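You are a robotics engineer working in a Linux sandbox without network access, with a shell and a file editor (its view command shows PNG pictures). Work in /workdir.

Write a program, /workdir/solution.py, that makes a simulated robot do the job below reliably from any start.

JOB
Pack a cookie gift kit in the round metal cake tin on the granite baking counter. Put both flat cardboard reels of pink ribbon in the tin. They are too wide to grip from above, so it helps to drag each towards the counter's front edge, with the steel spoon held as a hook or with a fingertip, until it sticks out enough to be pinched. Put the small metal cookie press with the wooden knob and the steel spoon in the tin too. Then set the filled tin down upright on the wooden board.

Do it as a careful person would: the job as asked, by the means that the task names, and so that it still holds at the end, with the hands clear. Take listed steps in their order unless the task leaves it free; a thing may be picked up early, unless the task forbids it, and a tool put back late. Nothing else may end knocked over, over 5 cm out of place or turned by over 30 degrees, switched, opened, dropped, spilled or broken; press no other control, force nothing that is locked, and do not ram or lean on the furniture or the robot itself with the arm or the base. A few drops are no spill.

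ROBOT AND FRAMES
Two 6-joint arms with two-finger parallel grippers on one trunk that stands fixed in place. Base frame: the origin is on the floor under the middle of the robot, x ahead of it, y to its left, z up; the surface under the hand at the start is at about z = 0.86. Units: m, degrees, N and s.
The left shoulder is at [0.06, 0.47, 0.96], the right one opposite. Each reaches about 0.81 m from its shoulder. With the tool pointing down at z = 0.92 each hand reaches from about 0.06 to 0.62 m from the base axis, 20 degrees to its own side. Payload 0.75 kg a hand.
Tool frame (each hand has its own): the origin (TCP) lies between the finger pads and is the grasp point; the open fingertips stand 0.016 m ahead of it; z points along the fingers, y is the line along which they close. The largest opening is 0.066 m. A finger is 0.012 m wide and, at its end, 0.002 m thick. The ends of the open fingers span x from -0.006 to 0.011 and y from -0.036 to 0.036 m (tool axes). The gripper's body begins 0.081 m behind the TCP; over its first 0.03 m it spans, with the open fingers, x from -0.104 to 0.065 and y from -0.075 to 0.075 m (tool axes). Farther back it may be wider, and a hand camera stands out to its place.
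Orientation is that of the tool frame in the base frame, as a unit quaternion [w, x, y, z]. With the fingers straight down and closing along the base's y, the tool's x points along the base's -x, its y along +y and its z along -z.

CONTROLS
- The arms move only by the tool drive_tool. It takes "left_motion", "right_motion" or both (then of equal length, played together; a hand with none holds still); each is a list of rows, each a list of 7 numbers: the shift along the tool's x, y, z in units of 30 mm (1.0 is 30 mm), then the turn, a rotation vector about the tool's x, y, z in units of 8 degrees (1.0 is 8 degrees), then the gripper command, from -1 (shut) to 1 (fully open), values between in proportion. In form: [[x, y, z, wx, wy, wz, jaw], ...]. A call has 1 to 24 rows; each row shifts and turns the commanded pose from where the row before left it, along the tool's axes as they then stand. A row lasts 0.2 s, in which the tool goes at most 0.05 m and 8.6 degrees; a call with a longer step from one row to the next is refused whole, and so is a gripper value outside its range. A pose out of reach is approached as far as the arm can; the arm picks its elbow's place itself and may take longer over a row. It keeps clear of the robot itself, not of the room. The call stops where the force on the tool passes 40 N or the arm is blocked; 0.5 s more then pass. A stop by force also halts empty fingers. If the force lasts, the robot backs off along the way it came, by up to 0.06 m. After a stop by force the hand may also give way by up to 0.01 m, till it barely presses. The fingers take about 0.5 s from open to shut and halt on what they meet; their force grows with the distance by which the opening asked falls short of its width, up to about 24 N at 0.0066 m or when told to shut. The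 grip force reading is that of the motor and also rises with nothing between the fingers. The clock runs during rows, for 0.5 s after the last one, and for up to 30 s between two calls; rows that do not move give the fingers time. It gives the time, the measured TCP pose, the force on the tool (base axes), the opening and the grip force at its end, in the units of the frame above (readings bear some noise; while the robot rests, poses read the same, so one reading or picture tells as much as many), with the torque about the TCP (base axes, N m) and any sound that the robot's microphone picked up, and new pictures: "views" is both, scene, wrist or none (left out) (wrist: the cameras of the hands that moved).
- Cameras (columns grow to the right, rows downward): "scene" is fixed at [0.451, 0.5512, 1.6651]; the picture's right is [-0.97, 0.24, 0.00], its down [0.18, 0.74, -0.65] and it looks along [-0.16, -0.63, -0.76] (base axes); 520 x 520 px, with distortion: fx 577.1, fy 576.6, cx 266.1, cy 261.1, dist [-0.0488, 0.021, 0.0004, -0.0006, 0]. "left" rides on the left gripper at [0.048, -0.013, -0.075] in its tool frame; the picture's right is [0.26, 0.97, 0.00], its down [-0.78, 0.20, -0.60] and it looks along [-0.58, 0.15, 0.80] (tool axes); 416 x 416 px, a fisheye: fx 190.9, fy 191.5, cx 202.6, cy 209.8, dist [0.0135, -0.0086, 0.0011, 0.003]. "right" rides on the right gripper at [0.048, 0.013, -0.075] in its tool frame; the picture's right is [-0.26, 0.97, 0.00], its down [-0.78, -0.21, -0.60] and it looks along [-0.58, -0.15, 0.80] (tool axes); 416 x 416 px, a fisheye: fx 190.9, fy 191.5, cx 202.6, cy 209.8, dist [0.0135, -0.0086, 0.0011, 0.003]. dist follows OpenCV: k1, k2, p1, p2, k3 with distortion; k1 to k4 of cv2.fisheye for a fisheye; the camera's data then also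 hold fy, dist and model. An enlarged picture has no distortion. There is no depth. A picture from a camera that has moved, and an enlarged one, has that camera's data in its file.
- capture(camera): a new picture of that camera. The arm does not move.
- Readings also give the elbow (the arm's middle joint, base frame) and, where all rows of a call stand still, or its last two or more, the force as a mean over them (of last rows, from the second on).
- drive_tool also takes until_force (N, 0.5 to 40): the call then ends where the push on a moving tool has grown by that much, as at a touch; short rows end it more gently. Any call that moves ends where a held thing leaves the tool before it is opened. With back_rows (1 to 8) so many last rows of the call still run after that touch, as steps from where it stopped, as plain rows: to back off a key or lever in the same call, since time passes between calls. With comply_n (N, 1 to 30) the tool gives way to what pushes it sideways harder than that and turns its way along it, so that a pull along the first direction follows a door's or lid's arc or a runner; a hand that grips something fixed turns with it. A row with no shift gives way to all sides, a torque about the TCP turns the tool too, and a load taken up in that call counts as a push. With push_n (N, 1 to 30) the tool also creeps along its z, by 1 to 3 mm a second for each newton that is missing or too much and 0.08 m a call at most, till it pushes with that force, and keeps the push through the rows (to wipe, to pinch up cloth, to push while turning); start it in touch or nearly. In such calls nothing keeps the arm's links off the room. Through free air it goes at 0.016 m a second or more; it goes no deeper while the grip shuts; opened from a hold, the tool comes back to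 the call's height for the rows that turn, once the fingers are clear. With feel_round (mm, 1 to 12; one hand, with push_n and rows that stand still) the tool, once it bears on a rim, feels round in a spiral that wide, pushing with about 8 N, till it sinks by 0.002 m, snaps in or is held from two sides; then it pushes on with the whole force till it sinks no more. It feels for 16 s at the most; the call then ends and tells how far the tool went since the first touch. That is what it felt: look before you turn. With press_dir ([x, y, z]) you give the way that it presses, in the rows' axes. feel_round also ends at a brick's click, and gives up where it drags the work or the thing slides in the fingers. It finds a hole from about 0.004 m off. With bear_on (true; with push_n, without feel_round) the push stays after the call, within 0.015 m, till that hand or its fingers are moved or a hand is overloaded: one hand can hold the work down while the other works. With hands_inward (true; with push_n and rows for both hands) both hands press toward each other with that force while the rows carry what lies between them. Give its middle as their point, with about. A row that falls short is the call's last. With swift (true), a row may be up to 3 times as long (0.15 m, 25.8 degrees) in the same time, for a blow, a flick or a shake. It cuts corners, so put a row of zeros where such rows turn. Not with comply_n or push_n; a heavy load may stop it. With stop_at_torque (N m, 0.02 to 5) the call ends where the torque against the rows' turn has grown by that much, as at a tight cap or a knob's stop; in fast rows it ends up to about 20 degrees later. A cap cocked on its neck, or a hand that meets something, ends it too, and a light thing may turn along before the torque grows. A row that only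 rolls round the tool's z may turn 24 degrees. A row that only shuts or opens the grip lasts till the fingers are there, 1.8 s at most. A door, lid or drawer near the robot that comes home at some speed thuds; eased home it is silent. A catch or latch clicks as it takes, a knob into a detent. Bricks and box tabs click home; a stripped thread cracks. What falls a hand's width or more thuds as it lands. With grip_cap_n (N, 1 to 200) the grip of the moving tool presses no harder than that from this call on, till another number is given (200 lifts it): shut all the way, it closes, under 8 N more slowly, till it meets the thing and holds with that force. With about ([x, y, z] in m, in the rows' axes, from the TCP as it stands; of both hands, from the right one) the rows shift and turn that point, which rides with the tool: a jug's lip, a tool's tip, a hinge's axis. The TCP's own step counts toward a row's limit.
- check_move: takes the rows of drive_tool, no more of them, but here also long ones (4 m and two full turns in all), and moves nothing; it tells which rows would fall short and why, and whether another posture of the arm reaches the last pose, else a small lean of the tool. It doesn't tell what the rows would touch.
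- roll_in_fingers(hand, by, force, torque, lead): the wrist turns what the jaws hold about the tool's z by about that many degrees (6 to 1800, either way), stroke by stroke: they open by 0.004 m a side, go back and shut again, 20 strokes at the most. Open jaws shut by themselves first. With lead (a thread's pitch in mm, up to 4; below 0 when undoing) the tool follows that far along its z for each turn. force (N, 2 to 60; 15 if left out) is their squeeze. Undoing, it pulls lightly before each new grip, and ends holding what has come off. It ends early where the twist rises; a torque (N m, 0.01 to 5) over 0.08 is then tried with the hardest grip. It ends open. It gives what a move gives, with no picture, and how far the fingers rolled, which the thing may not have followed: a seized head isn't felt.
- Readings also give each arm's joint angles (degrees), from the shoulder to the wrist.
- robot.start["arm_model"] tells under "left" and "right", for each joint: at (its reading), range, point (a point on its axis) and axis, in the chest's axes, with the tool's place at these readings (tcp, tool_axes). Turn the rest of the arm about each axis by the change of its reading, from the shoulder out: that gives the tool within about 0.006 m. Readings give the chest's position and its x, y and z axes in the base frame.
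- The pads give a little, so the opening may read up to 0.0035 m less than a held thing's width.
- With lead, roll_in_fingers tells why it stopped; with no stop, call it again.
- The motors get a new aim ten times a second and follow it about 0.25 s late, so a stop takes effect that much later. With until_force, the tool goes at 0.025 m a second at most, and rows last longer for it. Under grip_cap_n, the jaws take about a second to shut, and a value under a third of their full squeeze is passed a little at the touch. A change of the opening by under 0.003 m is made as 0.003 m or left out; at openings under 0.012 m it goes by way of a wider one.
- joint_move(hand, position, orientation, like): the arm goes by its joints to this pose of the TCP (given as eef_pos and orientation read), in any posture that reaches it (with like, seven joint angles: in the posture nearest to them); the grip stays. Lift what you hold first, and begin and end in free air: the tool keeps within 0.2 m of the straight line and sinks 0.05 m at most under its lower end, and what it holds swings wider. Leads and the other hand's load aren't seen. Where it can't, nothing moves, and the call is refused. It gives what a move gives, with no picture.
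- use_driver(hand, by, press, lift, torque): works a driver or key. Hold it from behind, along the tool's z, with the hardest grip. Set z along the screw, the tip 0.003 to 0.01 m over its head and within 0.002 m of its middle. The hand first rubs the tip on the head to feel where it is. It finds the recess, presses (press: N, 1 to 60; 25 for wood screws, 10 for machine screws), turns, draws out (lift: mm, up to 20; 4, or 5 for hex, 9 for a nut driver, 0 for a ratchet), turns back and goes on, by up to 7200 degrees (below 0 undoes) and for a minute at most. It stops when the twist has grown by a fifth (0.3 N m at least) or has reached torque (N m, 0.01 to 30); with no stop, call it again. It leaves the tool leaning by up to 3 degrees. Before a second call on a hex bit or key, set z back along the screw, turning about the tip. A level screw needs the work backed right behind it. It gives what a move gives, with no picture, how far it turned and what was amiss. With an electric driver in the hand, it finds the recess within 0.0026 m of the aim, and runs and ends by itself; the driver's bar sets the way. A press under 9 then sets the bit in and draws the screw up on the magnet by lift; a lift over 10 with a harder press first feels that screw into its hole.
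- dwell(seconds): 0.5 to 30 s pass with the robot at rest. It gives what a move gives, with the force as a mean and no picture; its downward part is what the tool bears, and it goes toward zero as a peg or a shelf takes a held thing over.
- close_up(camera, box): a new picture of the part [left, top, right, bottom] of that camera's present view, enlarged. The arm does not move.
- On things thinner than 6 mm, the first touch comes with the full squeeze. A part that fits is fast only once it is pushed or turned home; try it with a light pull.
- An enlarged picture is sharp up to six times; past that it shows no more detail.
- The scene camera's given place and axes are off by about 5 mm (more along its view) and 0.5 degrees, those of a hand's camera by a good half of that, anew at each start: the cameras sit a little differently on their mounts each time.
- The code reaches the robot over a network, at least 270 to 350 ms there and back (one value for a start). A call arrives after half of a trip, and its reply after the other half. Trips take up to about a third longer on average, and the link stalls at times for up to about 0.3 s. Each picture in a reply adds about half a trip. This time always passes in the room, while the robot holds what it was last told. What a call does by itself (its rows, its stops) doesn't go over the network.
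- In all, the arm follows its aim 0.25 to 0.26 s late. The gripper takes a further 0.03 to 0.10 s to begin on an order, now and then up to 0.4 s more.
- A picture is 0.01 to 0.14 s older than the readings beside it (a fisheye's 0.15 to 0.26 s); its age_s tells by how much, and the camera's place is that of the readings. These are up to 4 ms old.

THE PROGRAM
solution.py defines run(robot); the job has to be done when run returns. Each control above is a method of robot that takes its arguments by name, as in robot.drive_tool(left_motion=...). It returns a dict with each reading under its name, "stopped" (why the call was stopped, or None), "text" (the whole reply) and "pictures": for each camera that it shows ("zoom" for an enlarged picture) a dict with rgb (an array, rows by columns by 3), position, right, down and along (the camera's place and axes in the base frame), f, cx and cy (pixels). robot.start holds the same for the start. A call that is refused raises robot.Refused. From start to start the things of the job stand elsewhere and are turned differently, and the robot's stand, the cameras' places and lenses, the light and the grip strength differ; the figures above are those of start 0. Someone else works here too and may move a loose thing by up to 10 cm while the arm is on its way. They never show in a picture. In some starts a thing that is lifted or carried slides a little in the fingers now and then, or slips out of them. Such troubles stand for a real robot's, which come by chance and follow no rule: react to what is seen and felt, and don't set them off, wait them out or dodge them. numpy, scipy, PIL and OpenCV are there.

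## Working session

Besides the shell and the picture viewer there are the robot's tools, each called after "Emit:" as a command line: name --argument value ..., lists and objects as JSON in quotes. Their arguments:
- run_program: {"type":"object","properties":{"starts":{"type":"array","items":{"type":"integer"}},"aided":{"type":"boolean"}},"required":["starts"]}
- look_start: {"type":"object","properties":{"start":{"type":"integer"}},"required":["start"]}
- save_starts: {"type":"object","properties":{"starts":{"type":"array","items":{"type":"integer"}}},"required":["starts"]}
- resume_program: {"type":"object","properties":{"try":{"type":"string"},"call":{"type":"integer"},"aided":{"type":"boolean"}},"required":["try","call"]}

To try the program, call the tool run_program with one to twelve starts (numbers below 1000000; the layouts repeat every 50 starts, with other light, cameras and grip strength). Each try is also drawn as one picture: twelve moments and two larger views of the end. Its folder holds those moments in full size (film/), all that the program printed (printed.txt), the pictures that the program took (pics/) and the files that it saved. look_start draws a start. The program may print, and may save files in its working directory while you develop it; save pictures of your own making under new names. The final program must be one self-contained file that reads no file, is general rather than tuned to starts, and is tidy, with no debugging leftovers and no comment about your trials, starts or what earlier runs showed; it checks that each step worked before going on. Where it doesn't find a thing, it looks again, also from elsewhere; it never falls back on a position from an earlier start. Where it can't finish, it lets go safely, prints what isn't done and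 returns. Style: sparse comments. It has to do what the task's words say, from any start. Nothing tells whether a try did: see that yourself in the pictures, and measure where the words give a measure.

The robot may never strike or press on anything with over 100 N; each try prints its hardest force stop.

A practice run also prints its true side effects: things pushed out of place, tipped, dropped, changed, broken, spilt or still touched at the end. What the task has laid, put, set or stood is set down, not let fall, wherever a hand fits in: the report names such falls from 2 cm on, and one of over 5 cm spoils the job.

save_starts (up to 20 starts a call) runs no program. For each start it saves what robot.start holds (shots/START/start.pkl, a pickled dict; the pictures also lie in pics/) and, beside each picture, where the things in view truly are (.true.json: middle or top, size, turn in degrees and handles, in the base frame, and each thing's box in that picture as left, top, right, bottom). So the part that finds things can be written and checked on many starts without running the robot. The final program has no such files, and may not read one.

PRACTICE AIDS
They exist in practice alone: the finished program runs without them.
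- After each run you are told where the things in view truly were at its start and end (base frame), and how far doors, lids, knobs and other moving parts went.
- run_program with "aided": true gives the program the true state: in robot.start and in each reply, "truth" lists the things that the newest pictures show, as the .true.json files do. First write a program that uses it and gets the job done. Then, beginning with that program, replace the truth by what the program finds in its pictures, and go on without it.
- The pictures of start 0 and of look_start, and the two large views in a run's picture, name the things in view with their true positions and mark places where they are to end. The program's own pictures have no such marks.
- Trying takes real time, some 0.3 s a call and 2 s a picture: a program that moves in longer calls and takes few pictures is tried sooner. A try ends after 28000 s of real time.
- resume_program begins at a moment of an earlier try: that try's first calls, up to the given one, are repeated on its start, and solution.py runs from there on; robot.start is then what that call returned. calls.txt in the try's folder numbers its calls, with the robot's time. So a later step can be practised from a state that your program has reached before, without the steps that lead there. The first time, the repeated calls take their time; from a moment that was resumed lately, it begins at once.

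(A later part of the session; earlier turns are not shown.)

View /workdir/runs/014_start13/film.png

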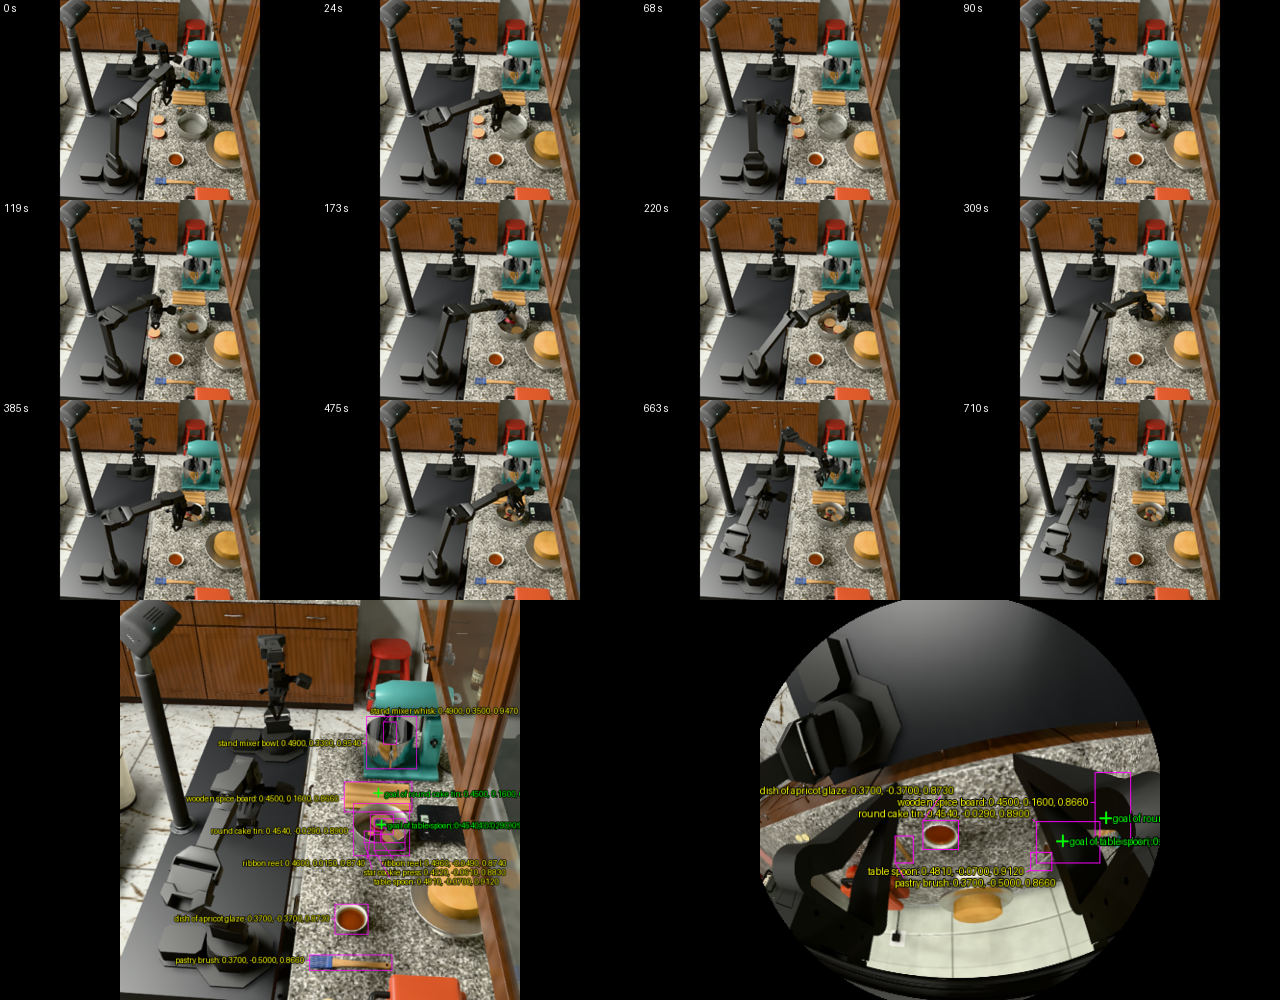

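```bash
cd /workdir && wc -l src/*.py && cat src/00_head.py src/25_hand.py
```

```text
  102 src/00_head.py
  204 src/10_view.py
  364 src/15_find.py
   53 src/17_room.py
   57 src/20_arm.py
  338 src/25_hand.py
  263 src/30_job.py
  630 src/40_steps.py
 2011 total
"""Pack two ribbon reels, a cookie press and a spoon in a cake tin, and set the tin on the board."""
import collections
import contextlib
import functools
import itertools

import cv2
import numpy as np
from scipy.ndimage import distance_transform_edt, map_coordinates
from scipy.optimize import least_squares, minimize
from scipy.spatial.transform import Rotation

TOP = 0.86
UP = np.array([0.0, 0.0, 1.0])
DOWN = np.diag([-1.0, 1.0, -1.0])
MAX_OPEN = 0.066
TIP = 0.016
FINGERTIP = np.array([0.003, 0.0, TIP])

REEL_R, REEL_H, RIBBON_R = 0.036, 0.022, 0.0315
TIN_R, TIN_FOOT, TIN_INSIDE, TIN_H, TIN_FLOOR = 0.090, 0.085, 0.082, 0.060, 0.003
RIM_OVER_TIP = 0.034
PRESS_R, PRESS_H, STAR_H, KNOB_R = 0.030, 0.040, 0.012, 0.011
SPOON_L, BOWL_L, BOWL_W = 0.19, 0.06, 0.04
BOARD_L, BOARD_W, BOARD_H = 0.23, 0.14, 0.012


class Trouble(Exception):
    """A step did not work out."""


class Moved(Trouble):
    """A thing is not where the step was planned for."""


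def unit(v):
    v = np.asarray(v, float)
    return v / np.linalg.norm(v, axis=-1, keepdims=True)


def turn(axis, degrees):
    return cv2.Rodrigues(np.asarray(axis, float) * np.radians(degrees))[0]


def rotvec(R):
    return Rotation.from_matrix(R).as_rotvec()


def heading(degrees):
    a = np.radians(degrees)
    return np.stack([np.cos(a), np.sin(a), np.zeros_like(a)], -1)


def bearing(v):
    return float(np.degrees(np.arctan2(v[1], v[0])))


def wrap(degrees):
    return (degrees + 180) % 360 - 180


def at(xy, z):
    return np.array([xy[0], xy[1], z], float)


def distance(a, b):
    return float(np.linalg.norm(np.subtract(a, b)))


def degrees_between(R0, R1):
    return float(np.degrees(np.linalg.norm(rotvec(R0.T @ R1))))


def apart(a, b):
    """The distance as seen from above."""
    return float(np.hypot(a[0] - b[0], a[1] - b[1]))


def angle_about(axis, a, b):
    a, b = a - axis * (a @ axis), b - axis * (b @ axis)
    return float(np.degrees(np.arctan2(axis @ np.cross(a, b), a @ b)))


def tool_frame(yaw, lean=0.0, roll=0.0):
    """Fingers down, then leaning toward the heading `yaw`, then rolled about themselves."""
    return turn(UP, yaw) @ turn([0, -1, 0], lean) @ DOWN @ turn(UP, roll)


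def choose(options, room, enough, least):
    """The first option with enough room, else the roomiest one above `least`, else None."""
    best = None
    for option in options:
        r = room(option)
        if r >= enough:
            return option
        if r > least:
            best, least = option, r
    return best


def blur(image, sigma):
    return cv2.GaussianBlur(image, (0, 0), sigma)


def finger_corners(width, side):
    """The corners of one finger's sections from the tip backward, in tool axes: (section, corner, xyz)."""
    sections = [(TIP, -0.0012, 0.0082, 0.0, 0.002), (-0.005, -0.009, 0.014, 0.002, 0.014),
                (-0.045, -0.023, 0.026, 0.006, 0.027), (-0.058, -0.027, 0.031, 0.007, 0.029),
                (-0.081, -0.018, 0.024, 0.008, 0.030)]
    return np.array([[(x, side * (width / 2 + y), z) for x, y in ((x0, y0), (x1, y0), (x1, y1), (x0, y1))]
                     for z, x0, x1, y0, y1 in sections])


@functools.lru_cache(maxsize=None)
def gripper_balls(millimetres):
    """Balls that outline the gripper at an opening: rows of x, y, z and radius in tool axes."""
    balls = []
    for side in (-1, 1):
        corners = finger_corners(millimetres / 1000, side)
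        for a, b in zip(corners, corners[1:]):
            for t in np.arange(0, 1, 0.008 / (a[0, 2] - b[0, 2])):
                balls += [(*corner, 0.0) for corner in a + t * (b - a)]
    for x, y in itertools.product(np.linspace(-0.094, 0.055, 11), np.linspace(-0.065, 0.065, 10)):
        balls += [(x, y, z, 0.01) for z in ((-0.091, -0.11, -0.13) if abs(y) > 0.06 or not -0.09 < x < 0.05 else (-0.091,))]
    balls += [(0.05, y, -0.08, 0.018) for y in (-0.013, 0.013)] + [(0, 0, z, 0.05) for z in (-0.15, -0.18, -0.21)]
    return np.array(balls)


def cylinder_points(centre, axis, radius, height):
    across = np.linalg.svd([axis])[2][1:]
    ring = radius * AROUND[::max(int(0.6 / radius), 1), :2] @ across
    return np.vstack([centre + ring + h * np.asarray(axis) for h in (-height / 2, 0, height / 2)])


class Hand:
    """One arm. Poses passed in and out are true ones, in the frame of the counter's map."""
    # How far each joint trails its command while it turns up or down (degrees).
    TRAIL = np.array([[0.12, 0.68, 0.38, 0.15, 0.05, 0.2], [-0.08, -1.25, -0.42, -0.15, -0.25, -0.1]])
    # The outline of an open finger as its camera sees it.
    OUTLINE = [((-0.0211, 0.0383, -0.04), (-0.0011, 0.0329, TIP), 14), ((-0.0011, 0.0329, TIP), (0.0082, 0.0329, TIP), 8),
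               ((0.0082, 0.0349, TIP), (0.012, 0.0469, -0.005), 12)]

    def __init__(self, robot, name, counter):
        start = robot.start
        self.robot, self.name, self.counter = robot, name, counter
        self.side = 1 if name == "left" else -1
        self.chain = Chain(start["arm_model"][name], np.array(start["chest position"]), start["chest axes"])
        self.read(start)
        self.aim_p, self.aim_R = self.read_p, self.read_R
        self.jaw = 1.0
        self.rising, self.trim = np.ones(6, bool), np.zeros(6)
        self.stopped = None
        self.load = self.put_back = None
        view = View(start["pictures"][name])
        self.cam_p = np.array([0.0483, -0.0128 * self.side, -0.075])
        self.cam_R = self.read_R.T @ view.R
        self.fixes = []
        self.offsets = np.zeros(9)
        self.rest_p, self.rest_R = np.zeros(3), np.eye(3)
        self.open_views = [view]
        self.calibrate()

    def read(self, reply):
        w, x, y, z = reply[self.name + "_orientation"]
        self.read_p = np.array(reply[self.name + "_eef_pos"], float)
        self.read_R = Rotation.from_quat([x, y, z, w]).as_matrix()
        self.q = np.array(reply[self.name + "_joint angles"], float)[Chain.JOINTS]
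        self.width = reply[self.name + "_grip_width"]
        self.squeeze = reply[self.name + "_gripper_force"]
        self.force = np.array(reply[self.name + "_force"], float)

    def calibrate(self):
        """Find where the camera sits on the hand, from the outline of the open fingers."""
        view = self.open_views[0]
        grey = blur(log_grey(np.mean([v.rgb for v in self.open_views], 0)), 0.7)
        points, along, sides = [], [], []
        for side, (a, b, n) in itertools.product((-1, 1), self.OUTLINE):
            a, b = np.multiply(a, [1, side, 1]), np.multiply(b, [1, side, 1])
            points += [a + (b - a) * (k + 0.8) / (n + 0.6) for k in range(n)]
            along += [0.01 * (b - a)] * n
            sides += [side] * n
        points, along, sides = np.array(points), np.array(along), np.array(sides)

        def contrast(cam, gap):
            c = points - cam[..., None, :]
            uv = view.pixels_local(c @ self.cam_R)
            e = unit(view.pixels_local((c + along) @ self.cam_R) - uv)
            out = gap * sides[:, None] * np.stack([e[..., 1], -e[..., 0]], -1)
            a, b = (map_coordinates(grey, np.moveaxis(u[..., ::-1], -1, 0), order=1) for u in (uv + out, uv - out))
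            return np.tanh(2 * (a - b)).mean(-1) + 0.3 * (a - b).mean(-1)

        steps = np.arange(-10, 10.1, 1.25) * 1e-3
        tries = [0.0483, -0.0128 * self.side, -0.075] + np.array(list(itertools.product(steps, steps, steps)))
        best = tries[contrast(tries, 2.0).argmax()] * 1e3
        self.cam_p = 1e-3 * minimize(lambda c: -contrast(c * 1e-3, 1.2), best, method="Nelder-Mead", options={
            "xatol": 0.05, "fatol": 1e-3, "initial_simplex": best + np.vstack([np.zeros(3), np.eye(3)])}).x
        note(self.name, "camera", mm(self.cam_p), contrast(self.cam_p, 1.2))  #DEV
        if self.fixes:
            self._learn()

    def _error(self, q, offsets):
        p0, R0 = self.chain.forward(q)
        p1, R1 = self.chain.forward(q + offsets[:6])
        return p1 - p0 + offsets[6:], R1 @ R0.T

    def pose(self):
        dp, dR = self._error(self.q, self.offsets)
        return self.read_p + dp + self.rest_p, self.rest_R @ dR @ self.read_R

    def as_read(self, p, R):
        q = self.chain.inverse(p, R)
        dp, dR = self._error(self.q if q is None else q - self.offsets[:6], self.offsets)
        return p - dp - self.rest_p, dR.T @ self.rest_R.T @ R

    def _learn(self):
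        """Fit joint offsets to the camera poses found so far, and keep what is left over at the last one."""
        prior = np.array([2.0] * 6 + [0.008] * 3)
        scale = np.array([0.0015] * 3 + [0.008] * 3)
        A, b = [np.diag(1 / prior)], [np.zeros(9)]
        for q, read_p, read_R, cam_p, cam_R in self.fixes[-24:]:
            R = cam_R @ self.cam_R.T
            p = cam_p - R @ self.cam_p
            dp, dR = self._error(q, self.offsets)
            J = np.zeros((6, 9))
            for i, e in enumerate(np.eye(9) * prior * 0.01):
                dp1, dR1 = self._error(q, self.offsets + e)
                J[:, i] = np.r_[dp1 - dp, cv2.Rodrigues(dR1 @ dR.T)[0].ravel()] / e[i]
            A.append(J / scale[:, None])
            b.append((np.r_[p - read_p - dp, rotvec(R @ (dR @ read_R).T)] + J @ self.offsets) / scale)
        self.offsets = np.linalg.lstsq(np.vstack(A), np.concatenate(b), rcond=None)[0]
        dp, dR = self._error(q, self.offsets)
        self.rest_p, self.rest_R = p - read_p - dp, R @ (dR @ read_R).T

    def _hide_fingers(self, view, cam_R):
        for side in (-1, 1):
            corners = finger_corners(self.width, side)
            for a, b in zip(corners, corners[1:]):
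                for t in (0, 0.25, 0.5, 0.75):
                    piece = np.vstack([a + t * (b - a), a + (t + 0.25) * (b - a)])
                    uv = view.pixels_local((piece - self.cam_p) @ cam_R)
                    cv2.fillConvexPoly(view.usable, cv2.convexHull(np.clip(uv, -5e3, 5e3).astype(np.int32)), 0)
        if self.load is not None and np.ptp(self.load, axis=0).max() < 0.1:
            uv = view.pixels_local((self.load - self.cam_p) @ cam_R)
            cv2.fillConvexPoly(view.usable, cv2.convexHull(uv.astype(np.int32)), 0)
        view.usable = cv2.erode(view.usable, np.ones((5, 5)))

    def look(self):
        """A picture from the hand at rest; where it shows enough granite, it also corrects the hand's pose."""
        reply = self.drive([[0.0] * 6 + [self.jaw]] * 2, views="wrist")
        view = View(reply["pictures"].get(self.name) or self.robot.capture(camera=self.name)["pictures"][self.name])
        p, R = self.pose()
        before = p, R  #DEV
        view.p, view.R = p + R @ self.cam_p, R @ self.cam_R
        self._hide_fingers(view, self.cam_R)
        view.located = self.counter.locate(view, 14 if len(self.fixes) > 1 else 40) or self.counter.locate(view, 55)
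        view.adapt()
        if view.located:
            self.fixes.append((self.q, self.read_p, self.read_R, view.p, view.R))
            self._learn()
        p, R = self.pose()  #DEV
        note(self.name, "look", len(LOG), view.located, "pos", p.round(4), "surprise", mm(p - before[0]), deg(R @ before[1].T), "hidden", mm(p - self.read_p), deg(R @ self.read_R.T))  #DEV
        keep("look", self, view, truth=reply.get("truth"))  #DEV
        return view

    def drive(self, rows, **options):
        for i in range(0, len(rows), 24):
            reply = self.robot.drive_tool(**{self.name + "_motion": rows[i:i + 24]}, **options)
            self.read(reply)
            self.stopped = reply["stopped"]
            if self.stopped or "short" in reply["text"]:
                note(self.name, "STOPPED", self.stopped, self.force, self.width, [(k, v) for k, v in reply.items() if not k.startswith(("left_", "right_", "chest", "text", "truth", "pictures"))])  #DEV
                self.stopped = self.stopped or "fell short"
                self.aim_p, self.aim_R = self.chain.forward(self.q + self._trail())
                self.trim = np.zeros(6)
                break
        return reply

    def between(self, start, end, step):
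        """Poses along a straight line, rolling the way round that the last joint allows."""
        (p0, R0), (p1, R1) = start, end
        swing = np.cross(R0[:, 2], R1[:, 2])
        size = np.degrees(np.arctan2(np.linalg.norm(swing), R0[:, 2] @ R1[:, 2]))
        axis = unit(swing + 1e-12)
        roll = angle_about(R1[:, 2], turn(axis, size) @ R0[:, 0], R1[:, 0])

        def poses(n):
            return [(p0 + t * (p1 - p0), turn(axis, t * size) @ R0 @ turn(UP, t * roll)) for t in np.arange(1, n + 1) / n]

        if abs(roll) > 20:
            joints = [self.chain.inverse(*pose) for pose in [start] + poses(8)]
            if np.abs(np.diff([q[5] for q in joints if q is not None])).max(initial=0) > 180:
                roll -= np.sign(roll) * 360
        return poses(int(np.ceil(max(np.linalg.norm(p1 - p0) / step, np.hypot(size, roll) / min(7.0, 300 * step), 1))))

    def _trail(self):
        return np.where(self.rising, *self.TRAIL)

    def rows_through(self, poses, step):
        """Rows that lead each joint by its friction."""
        rows, here, held = [], (self.read_p, self.read_R), self.q
        for pose in poses:
            there = self.as_read(np.asarray(pose[0], float), pose[1])
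            for p, R in self.between(here, there, step):
                q = self.chain.inverse(p, R)
                if q is not None:
                    moving = np.abs(q - held) > 0.08
                    self.rising, held = np.where(moving, q > held, self.rising), np.where(moving, q, held)
                    p, R = self.chain.forward(q + self._trail() + self.trim)
                spin = rotvec(self.aim_R.T @ R)
                n = int(np.ceil(max(np.linalg.norm(p - self.aim_p) / 0.048, np.degrees(np.linalg.norm(spin)) / 8.4, 1)))
                shift = (p - self.aim_p) / n
                for _ in range(n):
                    rows.append([float(v) for v in (*self.aim_R.T @ shift / 0.03, *np.degrees(spin) / n / 8, self.jaw)])
                    self.aim_p, self.aim_R = self.aim_p + shift, self.aim_R @ cv2.Rodrigues(spin / n)[0]
            rows.append([0.0] * 6 + [self.jaw])
            here = there
        return rows[:-1]

    def follow(self, poses, step=0.03, **options):
        """Drive through the poses. On a long reach friction alone can pass for a push: then go on more slowly."""
        for _ in range(3):
            corners = [self.pose()[0]] + [p for p, _ in poses]
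            self.drive(self.rows_through(poses, step), **options)
            p, R = self.pose()
            note(self.name, "move", np.round(poses[-1][0], 4), "err", mm(p - poses[-1][0]), deg(R @ poses[-1][1].T), "F", self.force, "w", self.width, self.squeeze)  #DEV
            if not self.stopped:
                return
            detours = [distance(a, p) + distance(p, b) - distance(a, b) for a, b in zip(corners, corners[1:])]
            poses, step = poses[int(np.argmin(detours)):], step / 2
            if len(poses) == 1 and distance(p, poses[0][0]) < 0.008 and degrees_between(R, poses[0][1]) < 4:
                return
            if options or self.q[2] > 70 or "force" not in self.stopped:
                break
        raise Trouble("the %s arm stopped: %s" % (self.name, self.stopped))

    def touch_down(self, p, R):
        """Lower the fingertips till they rest lightly on what is under them, at about this pose."""
        for height in p[2] + np.array([0.003, 0.0, -0.003]):
            self.follow([(at(p, height), R)], 0.006)
            reached = self.pose()[0][2]
            if reached > height + 0.0025:
                return self.follow([(at(p, reached - 0.0015), R)], 0.006)

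    def feel_sag(self):
        """In free air: take what the joints now trail beyond their friction as the sag to make up for."""
        aim = self.chain.inverse(self.aim_p, self.aim_R)
        if aim is not None:
            self.trim = aim - self.q - self._trail()
        if aim is None or np.abs(self.trim).max() > 2.5:
            note(self.name, "RESYNC", self.trim)  #DEV
            self.aim_p, self.aim_R = self.chain.forward(self.q + self._trail())
            self.trim = np.zeros(6)

    def reach(self, p, R, step=0.02, within=0.002, tries=3):
        """Go to a pose in free air, and work off what is left."""
        for _ in range(tries):
            self.follow([(p, R)], step)
            self.feel_sag()
            now_p, now_R = self.pose()
            if distance(now_p, p) < within and degrees_between(now_R, R) < 700 * within:
                break

    def joints(self, p, R):
        """What the joints would read at a pose, or None out of reach."""
        q = self.chain.inverse(p - self.offsets[6:] - self.rest_p, self.rest_R.T @ R)
        return None if q is None else q - self.offsets[:6]

    def at_ease(self, p, R):
        """Whether the arm reaches a pose with enough to spare for corrections."""
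        return self.chain.margin(self.joints(p, R)) > 10

    def gap(self, obstacles, p, R, opening=None, load=None):
        """The least distance of arm, gripper and load from the obstacles; -1 out of reach."""
        q = self.joints(p, R)
        if self.chain.margin(q) < 5:
            return -1.0
        balls = gripper_balls(int(1000 * (self.width if opening is None else opening)))
        forearm = np.linspace(p + R @ self.chain.to_wrist, self.chain.elbow_at(q), 8)
        load = np.zeros((0, 3)) if load is None else load
        gaps = obstacles.gaps(np.vstack([p + balls[:, :3] @ R.T, forearm, p + load @ R.T]))
        return float((gaps - np.r_[balls[:, 3], np.full(8, 0.05), np.zeros(len(load))]).min())

    def room(self, obstacles, poses, opening, load=None):
        gap = 1.0
        for p, R in poses:
            gap = min(gap, self.gap(obstacles, p, R, opening, load))
            if gap < -0.012:
                break
        return gap

    def route_gap(self, obstacles, poses, least):
        gap, before = 1.0, self.joints(*poses[0])
        for start, end in zip(poses, poses[1:]):
            for p, R in self.between(start, end, 0.02):
                q = self.joints(p, R)
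                if self.chain.margin(q) < 1 and distance(p, poses[0][0]) < 0.025:
                    continue
                if self.chain.margin(q) < 1 or (before is not None and np.abs(q - before).max() > 40):
                    return -1.0
                before = q
                if self.chain.margin(q) > 5:
                    gap = min(gap, self.gap(obstacles, p, R, load=self.load))
                if gap < least:
                    return gap
        return gap

    def aside(self, pose, rise, back):
        """The pose raised, and drawn back toward the shoulder."""
        return pose[0] + rise * UP + back * unit(at(self.chain.shoulder - pose[0], 0)), pose[1]

    def travel(self, obstacles, p, R, step=0.035):
        """Go to a pose through free air, by way of raised poses where the straight way is not clear."""
        start, end = self.pose(), (np.asarray(p, float), R)
        ends = [self.gap(obstacles, *pose, load=self.load) for pose in (start, end)]
        wanted = min([0.03 if self.load is None else 0.018] + [gap - 0.003 for gap in ends if gap > -1])

        ways = [[]]
        for rise, back in itertools.product((0.02, 0.045, 0.08, 0.13), (0.0, 0.05, 0.12)):
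            a, b = self.aside(start, rise, back), self.aside(end, rise, back)
            ways += [[a], [b], [a, b]]
        for y, (rise, back) in itertools.product((0.12, 0.25), ((0.0, 0.0), (0.06, 0.03), (0.12, 0.08))):
            middle = np.array([0.27, y * self.side, 1.08]), DOWN
            ways.append([self.aside(start, rise, back), middle, self.aside(end, rise, back)])
        best, least = None, min(wanted, 0.004)
        for way in ways:
            gap = self.route_gap(obstacles, [start, *way, end], least)
            if gap >= least:
                best, least = way, gap + 0.002
                if gap >= wanted:
                    break
        if best is None:
            raise Trouble("no clear way for the %s arm" % self.name)
        self.follow([*best, end], step)
        self.feel_sag()

    def set_jaws(self, opening, rows=1, **options):
        jaws = np.linspace(self.jaw, np.clip(2 * opening / MAX_OPEN - 1, -1, 1), rows + 1)[1:]
        self.jaw = float(jaws[-1])
        self.drive([[0.0] * 6 + [float(jaw)] for jaw in jaws], **options)
        note(self.name, "jaws", opening, "w", self.width, self.squeeze, "pos", self.pose()[0].round(4), "F", self.force)  #DEV
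```

```bash
cd /workdir && cat src/30_job.py
```

```text
# ---------------------------------------------------------------- what is where

def spoon_outline():
    """Points of the spoon's underside; its x axis runs from its middle to its bowl."""
    bowl = AROUND[::30] * [BOWL_L / 2, BOWL_W / 2, 0] + [(SPOON_L - BOWL_L) / 2, 0, -0.002]
    return np.vstack([bowl, np.linspace([-SPOON_L / 2, 0, 0], [SPOON_L / 2 - BOWL_L, 0, 0], 14)])


class Scene:
    """What the cameras have shown of the counter."""
    PARK = np.array([0.10, 0.27, 1.12])
    # Places to look from: x, y, z and lean. The left hand takes those with y > 0.
    ROUND = [(0.30, 0.15, 1.08, 0), (0.42, 0.06, 1.06, 18), (0.33, 0.07, 1.08, 0),
             (0.36, -0.30, 1.08, 0), (0.47, -0.18, 1.06, 12), (0.34, -0.08, 1.08, 0)]
    WIDER = [(0.27, 0.27, 1.03, 0), (0.40, 0.14, 1.02, 10), (0.52, 0.03, 1.02, 35), (0.27, 0.03, 1.01, 0),
             (0.42, -0.04, 1.02, 12), (0.55, -0.12, 1.04, 28), (0.45, -0.33, 1.04, 0), (0.28, -0.20, 1.01, 0)]

    def __init__(self, robot):
        self.robot = robot
        self.counter = Counter()
        self.hands = self.right, self.left = [Hand(robot, name, self.counter) for name in ("right", "left")]
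        self.edge = self.clutter = self.tin = self.board = self.press = self.spoon = self.view = None
        self.reels, self.leaps = [], []

    def things(self):
        return [thing for thing in (self.tin, self.board, self.press, self.spoon, *self.reels) if thing]

    def name_of(self, thing):
        return next((name for name in ("tin", "board", "press", "spoon") if getattr(self, name) is thing), "reel")

    def in_tin(self, xy):
        return self.tin is not None and apart(xy, self.tin.xy) < TIN_R

    def contents(self):
        return [thing for thing in (*self.reels, self.press, self.spoon) if thing and self.in_tin(thing.xy)]

    def on_board(self, xy, inset=0.0):
        if self.board is None:
            return False
        along, across = np.abs(at(xy - self.board.xy, 0) @ turn(UP, self.board.yaw))[:2]
        return bool(along < BOARD_L / 2 - inset and across < BOARD_W / 2 - inset)

    def ground(self, xy):
        return TOP + BOARD_H * self.on_board(xy)

    def level(self, xy):
        """The height of the counter, the board or the tin's floor at a place."""
        return self.ground(self.tin.xy) + TIN_FLOOR if self.in_tin(xy) else self.ground(xy)

    def tin_foot(self):
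        return at(self.tin.xy, self.ground(self.tin.xy))

    def support(self, xy):
        return self.level(xy) + REEL_H * any(apart(xy, reel.xy) < REEL_R for reel in self.reels)

    def shift_tin(self, xy, turned=0.0):
        for thing in self.contents():
            thing.xy = xy + turn(UP, turned)[:2, :2] @ (thing.xy - self.tin.xy)
            thing.yaw, thing.sure = thing.yaw + turned, 0
        self.tin.xy = np.array(xy)

    def prisms(self, *without):
        prisms = [prism(reel.xy, self.level(reel.xy) + REEL_H, REEL_R) for reel in self.reels if reel not in without]
        if self.tin and self.tin not in without:
            prisms.append(prism(self.tin.xy, self.ground(self.tin.xy) + TIN_H, TIN_R, hollow=True))
        if self.board and self.board not in without:
            prisms.append(prism(self.board.xy, TOP + BOARD_H, 0, (BOARD_L / 2, BOARD_W / 2), self.board.yaw))
        if self.press and self.press not in without:
            xy, base = self.press.xy, self.support(self.press.xy)
            prisms += [prism(xy, base + STAR_H, PRESS_R), prism(xy, base + PRESS_H, KNOB_R)]
        if self.spoon and self.spoon not in without:
            xy, yaw = self.spoon.xy, self.spoon.yaw
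            for s, radius in ((0.065, BOWL_W / 2), (0.02, 0.006), (-0.015, 0.006), (-0.05, 0.006), (-0.08, 0.006)):
                top = self.level(xy) + 0.008 + self.in_tin(xy) * (0.044 - 0.25 * s)
                prisms.append(prism(xy + s * heading(yaw)[:2], top, radius, (0.012, 0), yaw))
        return prisms

    def obstacles(self, *without, counter=True):
        prisms = self.prisms(*without) + [prism((-0.1, 0), 0.81, 0, (0.27, 0.62))]
        if counter:
            yaw = -np.degrees(np.arctan(self.edge[1]))
            prisms.append(prism(at((self.edge(0), 0), 0) + 0.5 * heading(yaw), TOP, 0, (0.5, 2), yaw))
        return Obstacles(prisms, self.clutter)

    def move(self, hand, p, R, *without):
        if self.clutter:
            hand.travel(self.obstacles(*without), p, R)
        else:
            hand.follow([(p, R)], 0.04)

    def park(self, hand):
        place = self.PARK * [1, hand.side, 1]
        if distance(hand.pose()[0], place) > 0.04:
            self.move(hand, place, DOWN)

    def go(self, hand, p, R, *without):
        self.park(self.left if hand is self.right else self.right)
        self.move(hand, p, R, *without)

    def map_counter(self):
        scene = View(self.robot.start["pictures"]["scene"])
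        self.counter.add(scene, 0.3)
        for hands in ((), self.hands):
            for hand in hands:
                self.park(hand)
            for y in (-0.22, 0.12):
                middle = np.array([0.41, y, TOP])
                half = min(0.27 * scene.f[0] / distance(middle, scene.p), scene.size / 2)
                u, v = np.clip(scene.pixels(middle), half, scene.size - half)
                box = [int(u - half), int(v - half), int(u + half), int(v + half)]
                self.counter.add(View(self.robot.close_up(camera="scene", box=box)["pictures"]["zoom"]))

    def look_from(self, stops):
        views = []
        for x, y, z, lean in stops:
            hand = self.left if y > 0 else self.right
            pose = np.array([x, y, z]), tool_frame(-25 * hand.side * (lean > 0), lean)
            if self.clutter and hand.gap(self.obstacles(), *pose) < 0.01:
                continue
            self.go(hand, *pose)
            view = hand.look()
            if not self.clutter:
                hand.open_views.append(view)
            if view.located:
                views.append(view)
                if not self.clutter:
                    self.counter.add(view)
        return views

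    def plausible(self, sightings):
        """Without the reflections in the tin's wall, and the faint look-alikes in the board's grain."""
        return [t for t in sightings if not 0.066 < apart(t.xy, self.tin.xy) < 0.108
                and (t.sure > 0.33 or self.in_tin(t.xy) or not self.on_board(t.xy, -0.025))]

    def take_stock(self, views):
        """Find everything anew. Only what was put in the tin, and the board under it, may stay hidden."""
        def sightings(least, find, *more):
            return sorted((t for view in views for t in find(view, *more) if t.sure > least), key=lambda t: -t.sure)

        def likeliest(found, packed, count, spacing):
            def rank(t):
                return (t.sure if t in found else 0) + 0.2 * any(apart(t.xy, other.xy) < 0.025 for other in packed)

            kept = []
            for thing in sorted(found + packed, key=rank, reverse=True):
                if all(apart(thing.xy, other.xy) > spacing for other in kept):
                    kept.append(thing)
            return kept[:count]

        board = next(iter(sightings(1.25, find_board)), None)
        self.board = board or self.board
        tin = next(iter(sightings(0.035, find_tin, self.ground)), None)
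        if tin is None:
            return False
        if self.tin:
            self.shift_tin(tin.xy)
        self.tin, packed = tin, self.contents()
        if board is None:
            shows = [board_shows(view, self.board, self.tin_foot()) for view in views] if self.board else [False]
            if True not in shows and False in shows:
                boards = sightings(0.2, find_board, self.tin_foot())
                self.board = next((b for b in boards if apart(b.xy, tin.xy) < BOARD_L or b.sure > 0.75), None)
        reels = self.plausible(sightings(0.1, find_reels, self.level))
        self.reels = likeliest(reels, [reel for reel in self.reels if reel in packed], 2, 0.04)
        presses = self.plausible(sightings(0.09, find_press, self.support))
        self.press = next(iter(likeliest(presses, [self.press] * (self.press in packed), 1, 0.04)), None)
        spoon = self.spoon if self.spoon in packed else None
        spoons = sightings(1.6 if spoon else 1.35, find_spoon, self.edge, self.tin_foot(), self.press)
        self.spoon = next(iter(spoons), spoon)
        note("survey", self.edge.c, [(self.name_of(t), t.xy.round(4), round(t.sure, 2), round(t.yaw)) for t in self.things()])  #DEV
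        return len(self.things()) == 6

    def survey(self):
        """Look over the whole counter with both hands, and from more places if anything is missing."""
        views = []
        for stops in (self.ROUND, self.WIDER):
            views += self.look_from(stops)
            self.edge = self.edge or find_edge(views)
            complete = self.edge and self.take_stock(views)
            if self.edge and self.tin and not self.clutter:
                self.clutter = Clutter(views, self.edge, Obstacles(self.prisms() + [prism(self.tin.xy, TOP, TIN_R)]))
                LOG.append(dict(tag="clutter", height=self.clutter.height))  #DEV
                for hand in self.hands:
                    hand.calibrate()
            if complete:
                return
        if not self.clutter:
            raise Trouble("the tin or the counter's edge is not to be seen")

    def observe(self, hand):
        """Look, and bring up to date what is in view. Returns the things that were seen."""
        view = self.view = hand.look()
        seen, packed = [], self.contents()

        def update(things, sightings, clearly):
            pairs = itertools.product(filter(None, things), sightings)
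            for thing, sighting in sorted(pairs, key=lambda pair: apart(pair[0].xy, pair[1].xy)):
                gone = apart(thing.xy, sighting.xy)
                leeway = 0.03 if thing in packed and sighting.sure < 0.3 else 0.125
                # Nothing is moved to the same place twice: that would be a look-alike.
                if sighting.sure < clearly or any(apart(sighting.xy, xy) < 0.015 for xy in self.leaps):
                    leeway = 0.012 if sighting.sure < clearly else 0.025
                if thing in seen or sighting not in sightings or gone > leeway:
                    continue
                if gone > 0.025:
                    self.leaps.append(sighting.xy)
                sightings.remove(sighting)
                seen.append(thing)
                if sighting.sure > 0.6 * thing.sure or (gone > 0.007 and sighting.sure > clearly):
                    if thing is self.tin and gone > 0.004:
                        self.shift_tin(sighting.xy)
                    thing.xy, thing.yaw, thing.sure = sighting.xy, sighting.yaw, sighting.sure
                note("  seen", self.name_of(thing), sighting.xy.round(4), round(sighting.yaw), round(sighting.sure, 2), "gone", mm(gone))  #DEV

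        update([self.board], [board for board in find_board(view) if board.sure > 1.25], 0)
        update([self.tin], find_tin(view, self.ground), 0.06)
        update(self.reels, self.plausible(find_reels(view, self.level)), 0.12)
        update([self.press], self.plausible(find_press(view, self.support)), 0.15)
        if self.spoon and not self.in_tin(self.spoon.xy):
            spoons = find_spoon(view, self.edge, self.tin_foot(), self.press)
            update([self.spoon], [spoon for spoon in spoons if spoon.sure > 1.3], 1.55)
        return seen

    def look_down_on(self, hand, thing, height):
        obstacles, now = self.obstacles(), hand.pose()[1]

        def pose(R):
            aside = height * (-UP - unit(R @ [-0.08, 0, 1])) * [1, 1, 0]
            return at(thing.xy, TOP + height) + aside - R @ hand.cam_p, R

        frames = sorted(((lean + 0.1 * degrees_between(now, R), R)
                         for lean, yaw, roll in itertools.product(range(0, 41, 10), range(-60, 61, 30), (0, -90, 90))
                         for R in [tool_frame(yaw, lean, roll)]), key=lambda pair: pair[0])
        view = choose([pose(R) for _, R in frames], lambda pose: hand.gap(obstacles, *pose, load=hand.load), 0.02, 0.005)
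        if view is None:
            return []
        self.go(hand, *view)
        return self.observe(hand)

    def find_again(self, hand, thing):
        for height in (0.23, 0.30):
            seen = self.look_down_on(hand, thing, height)
            if thing in seen:
                return seen
        raise Trouble("the %s is not to be seen" % self.name_of(thing))

    def confirm(self, hand, thing, within=0.008):
        """Look from where the hand stands, and go on only if all lies where it was expected."""
        before, yaw = [(other, other.xy) for other in self.things()], thing.yaw
        here = hand.pose()
        elsewhere = thing not in self.observe(hand)
        if elsewhere:
            self.find_again(hand, thing)
        for other, xy in before:
            if apart(xy, other.xy) > (within if other is thing else 0.025):
                raise Moved("the %s has moved" % self.name_of(other))
        if thing is self.spoon and abs(wrap(thing.yaw - yaw)) > 8:
            raise Moved("the spoon has turned")
        if elsewhere:
            self.go(hand, *here)
            self.view = hand.look()
```

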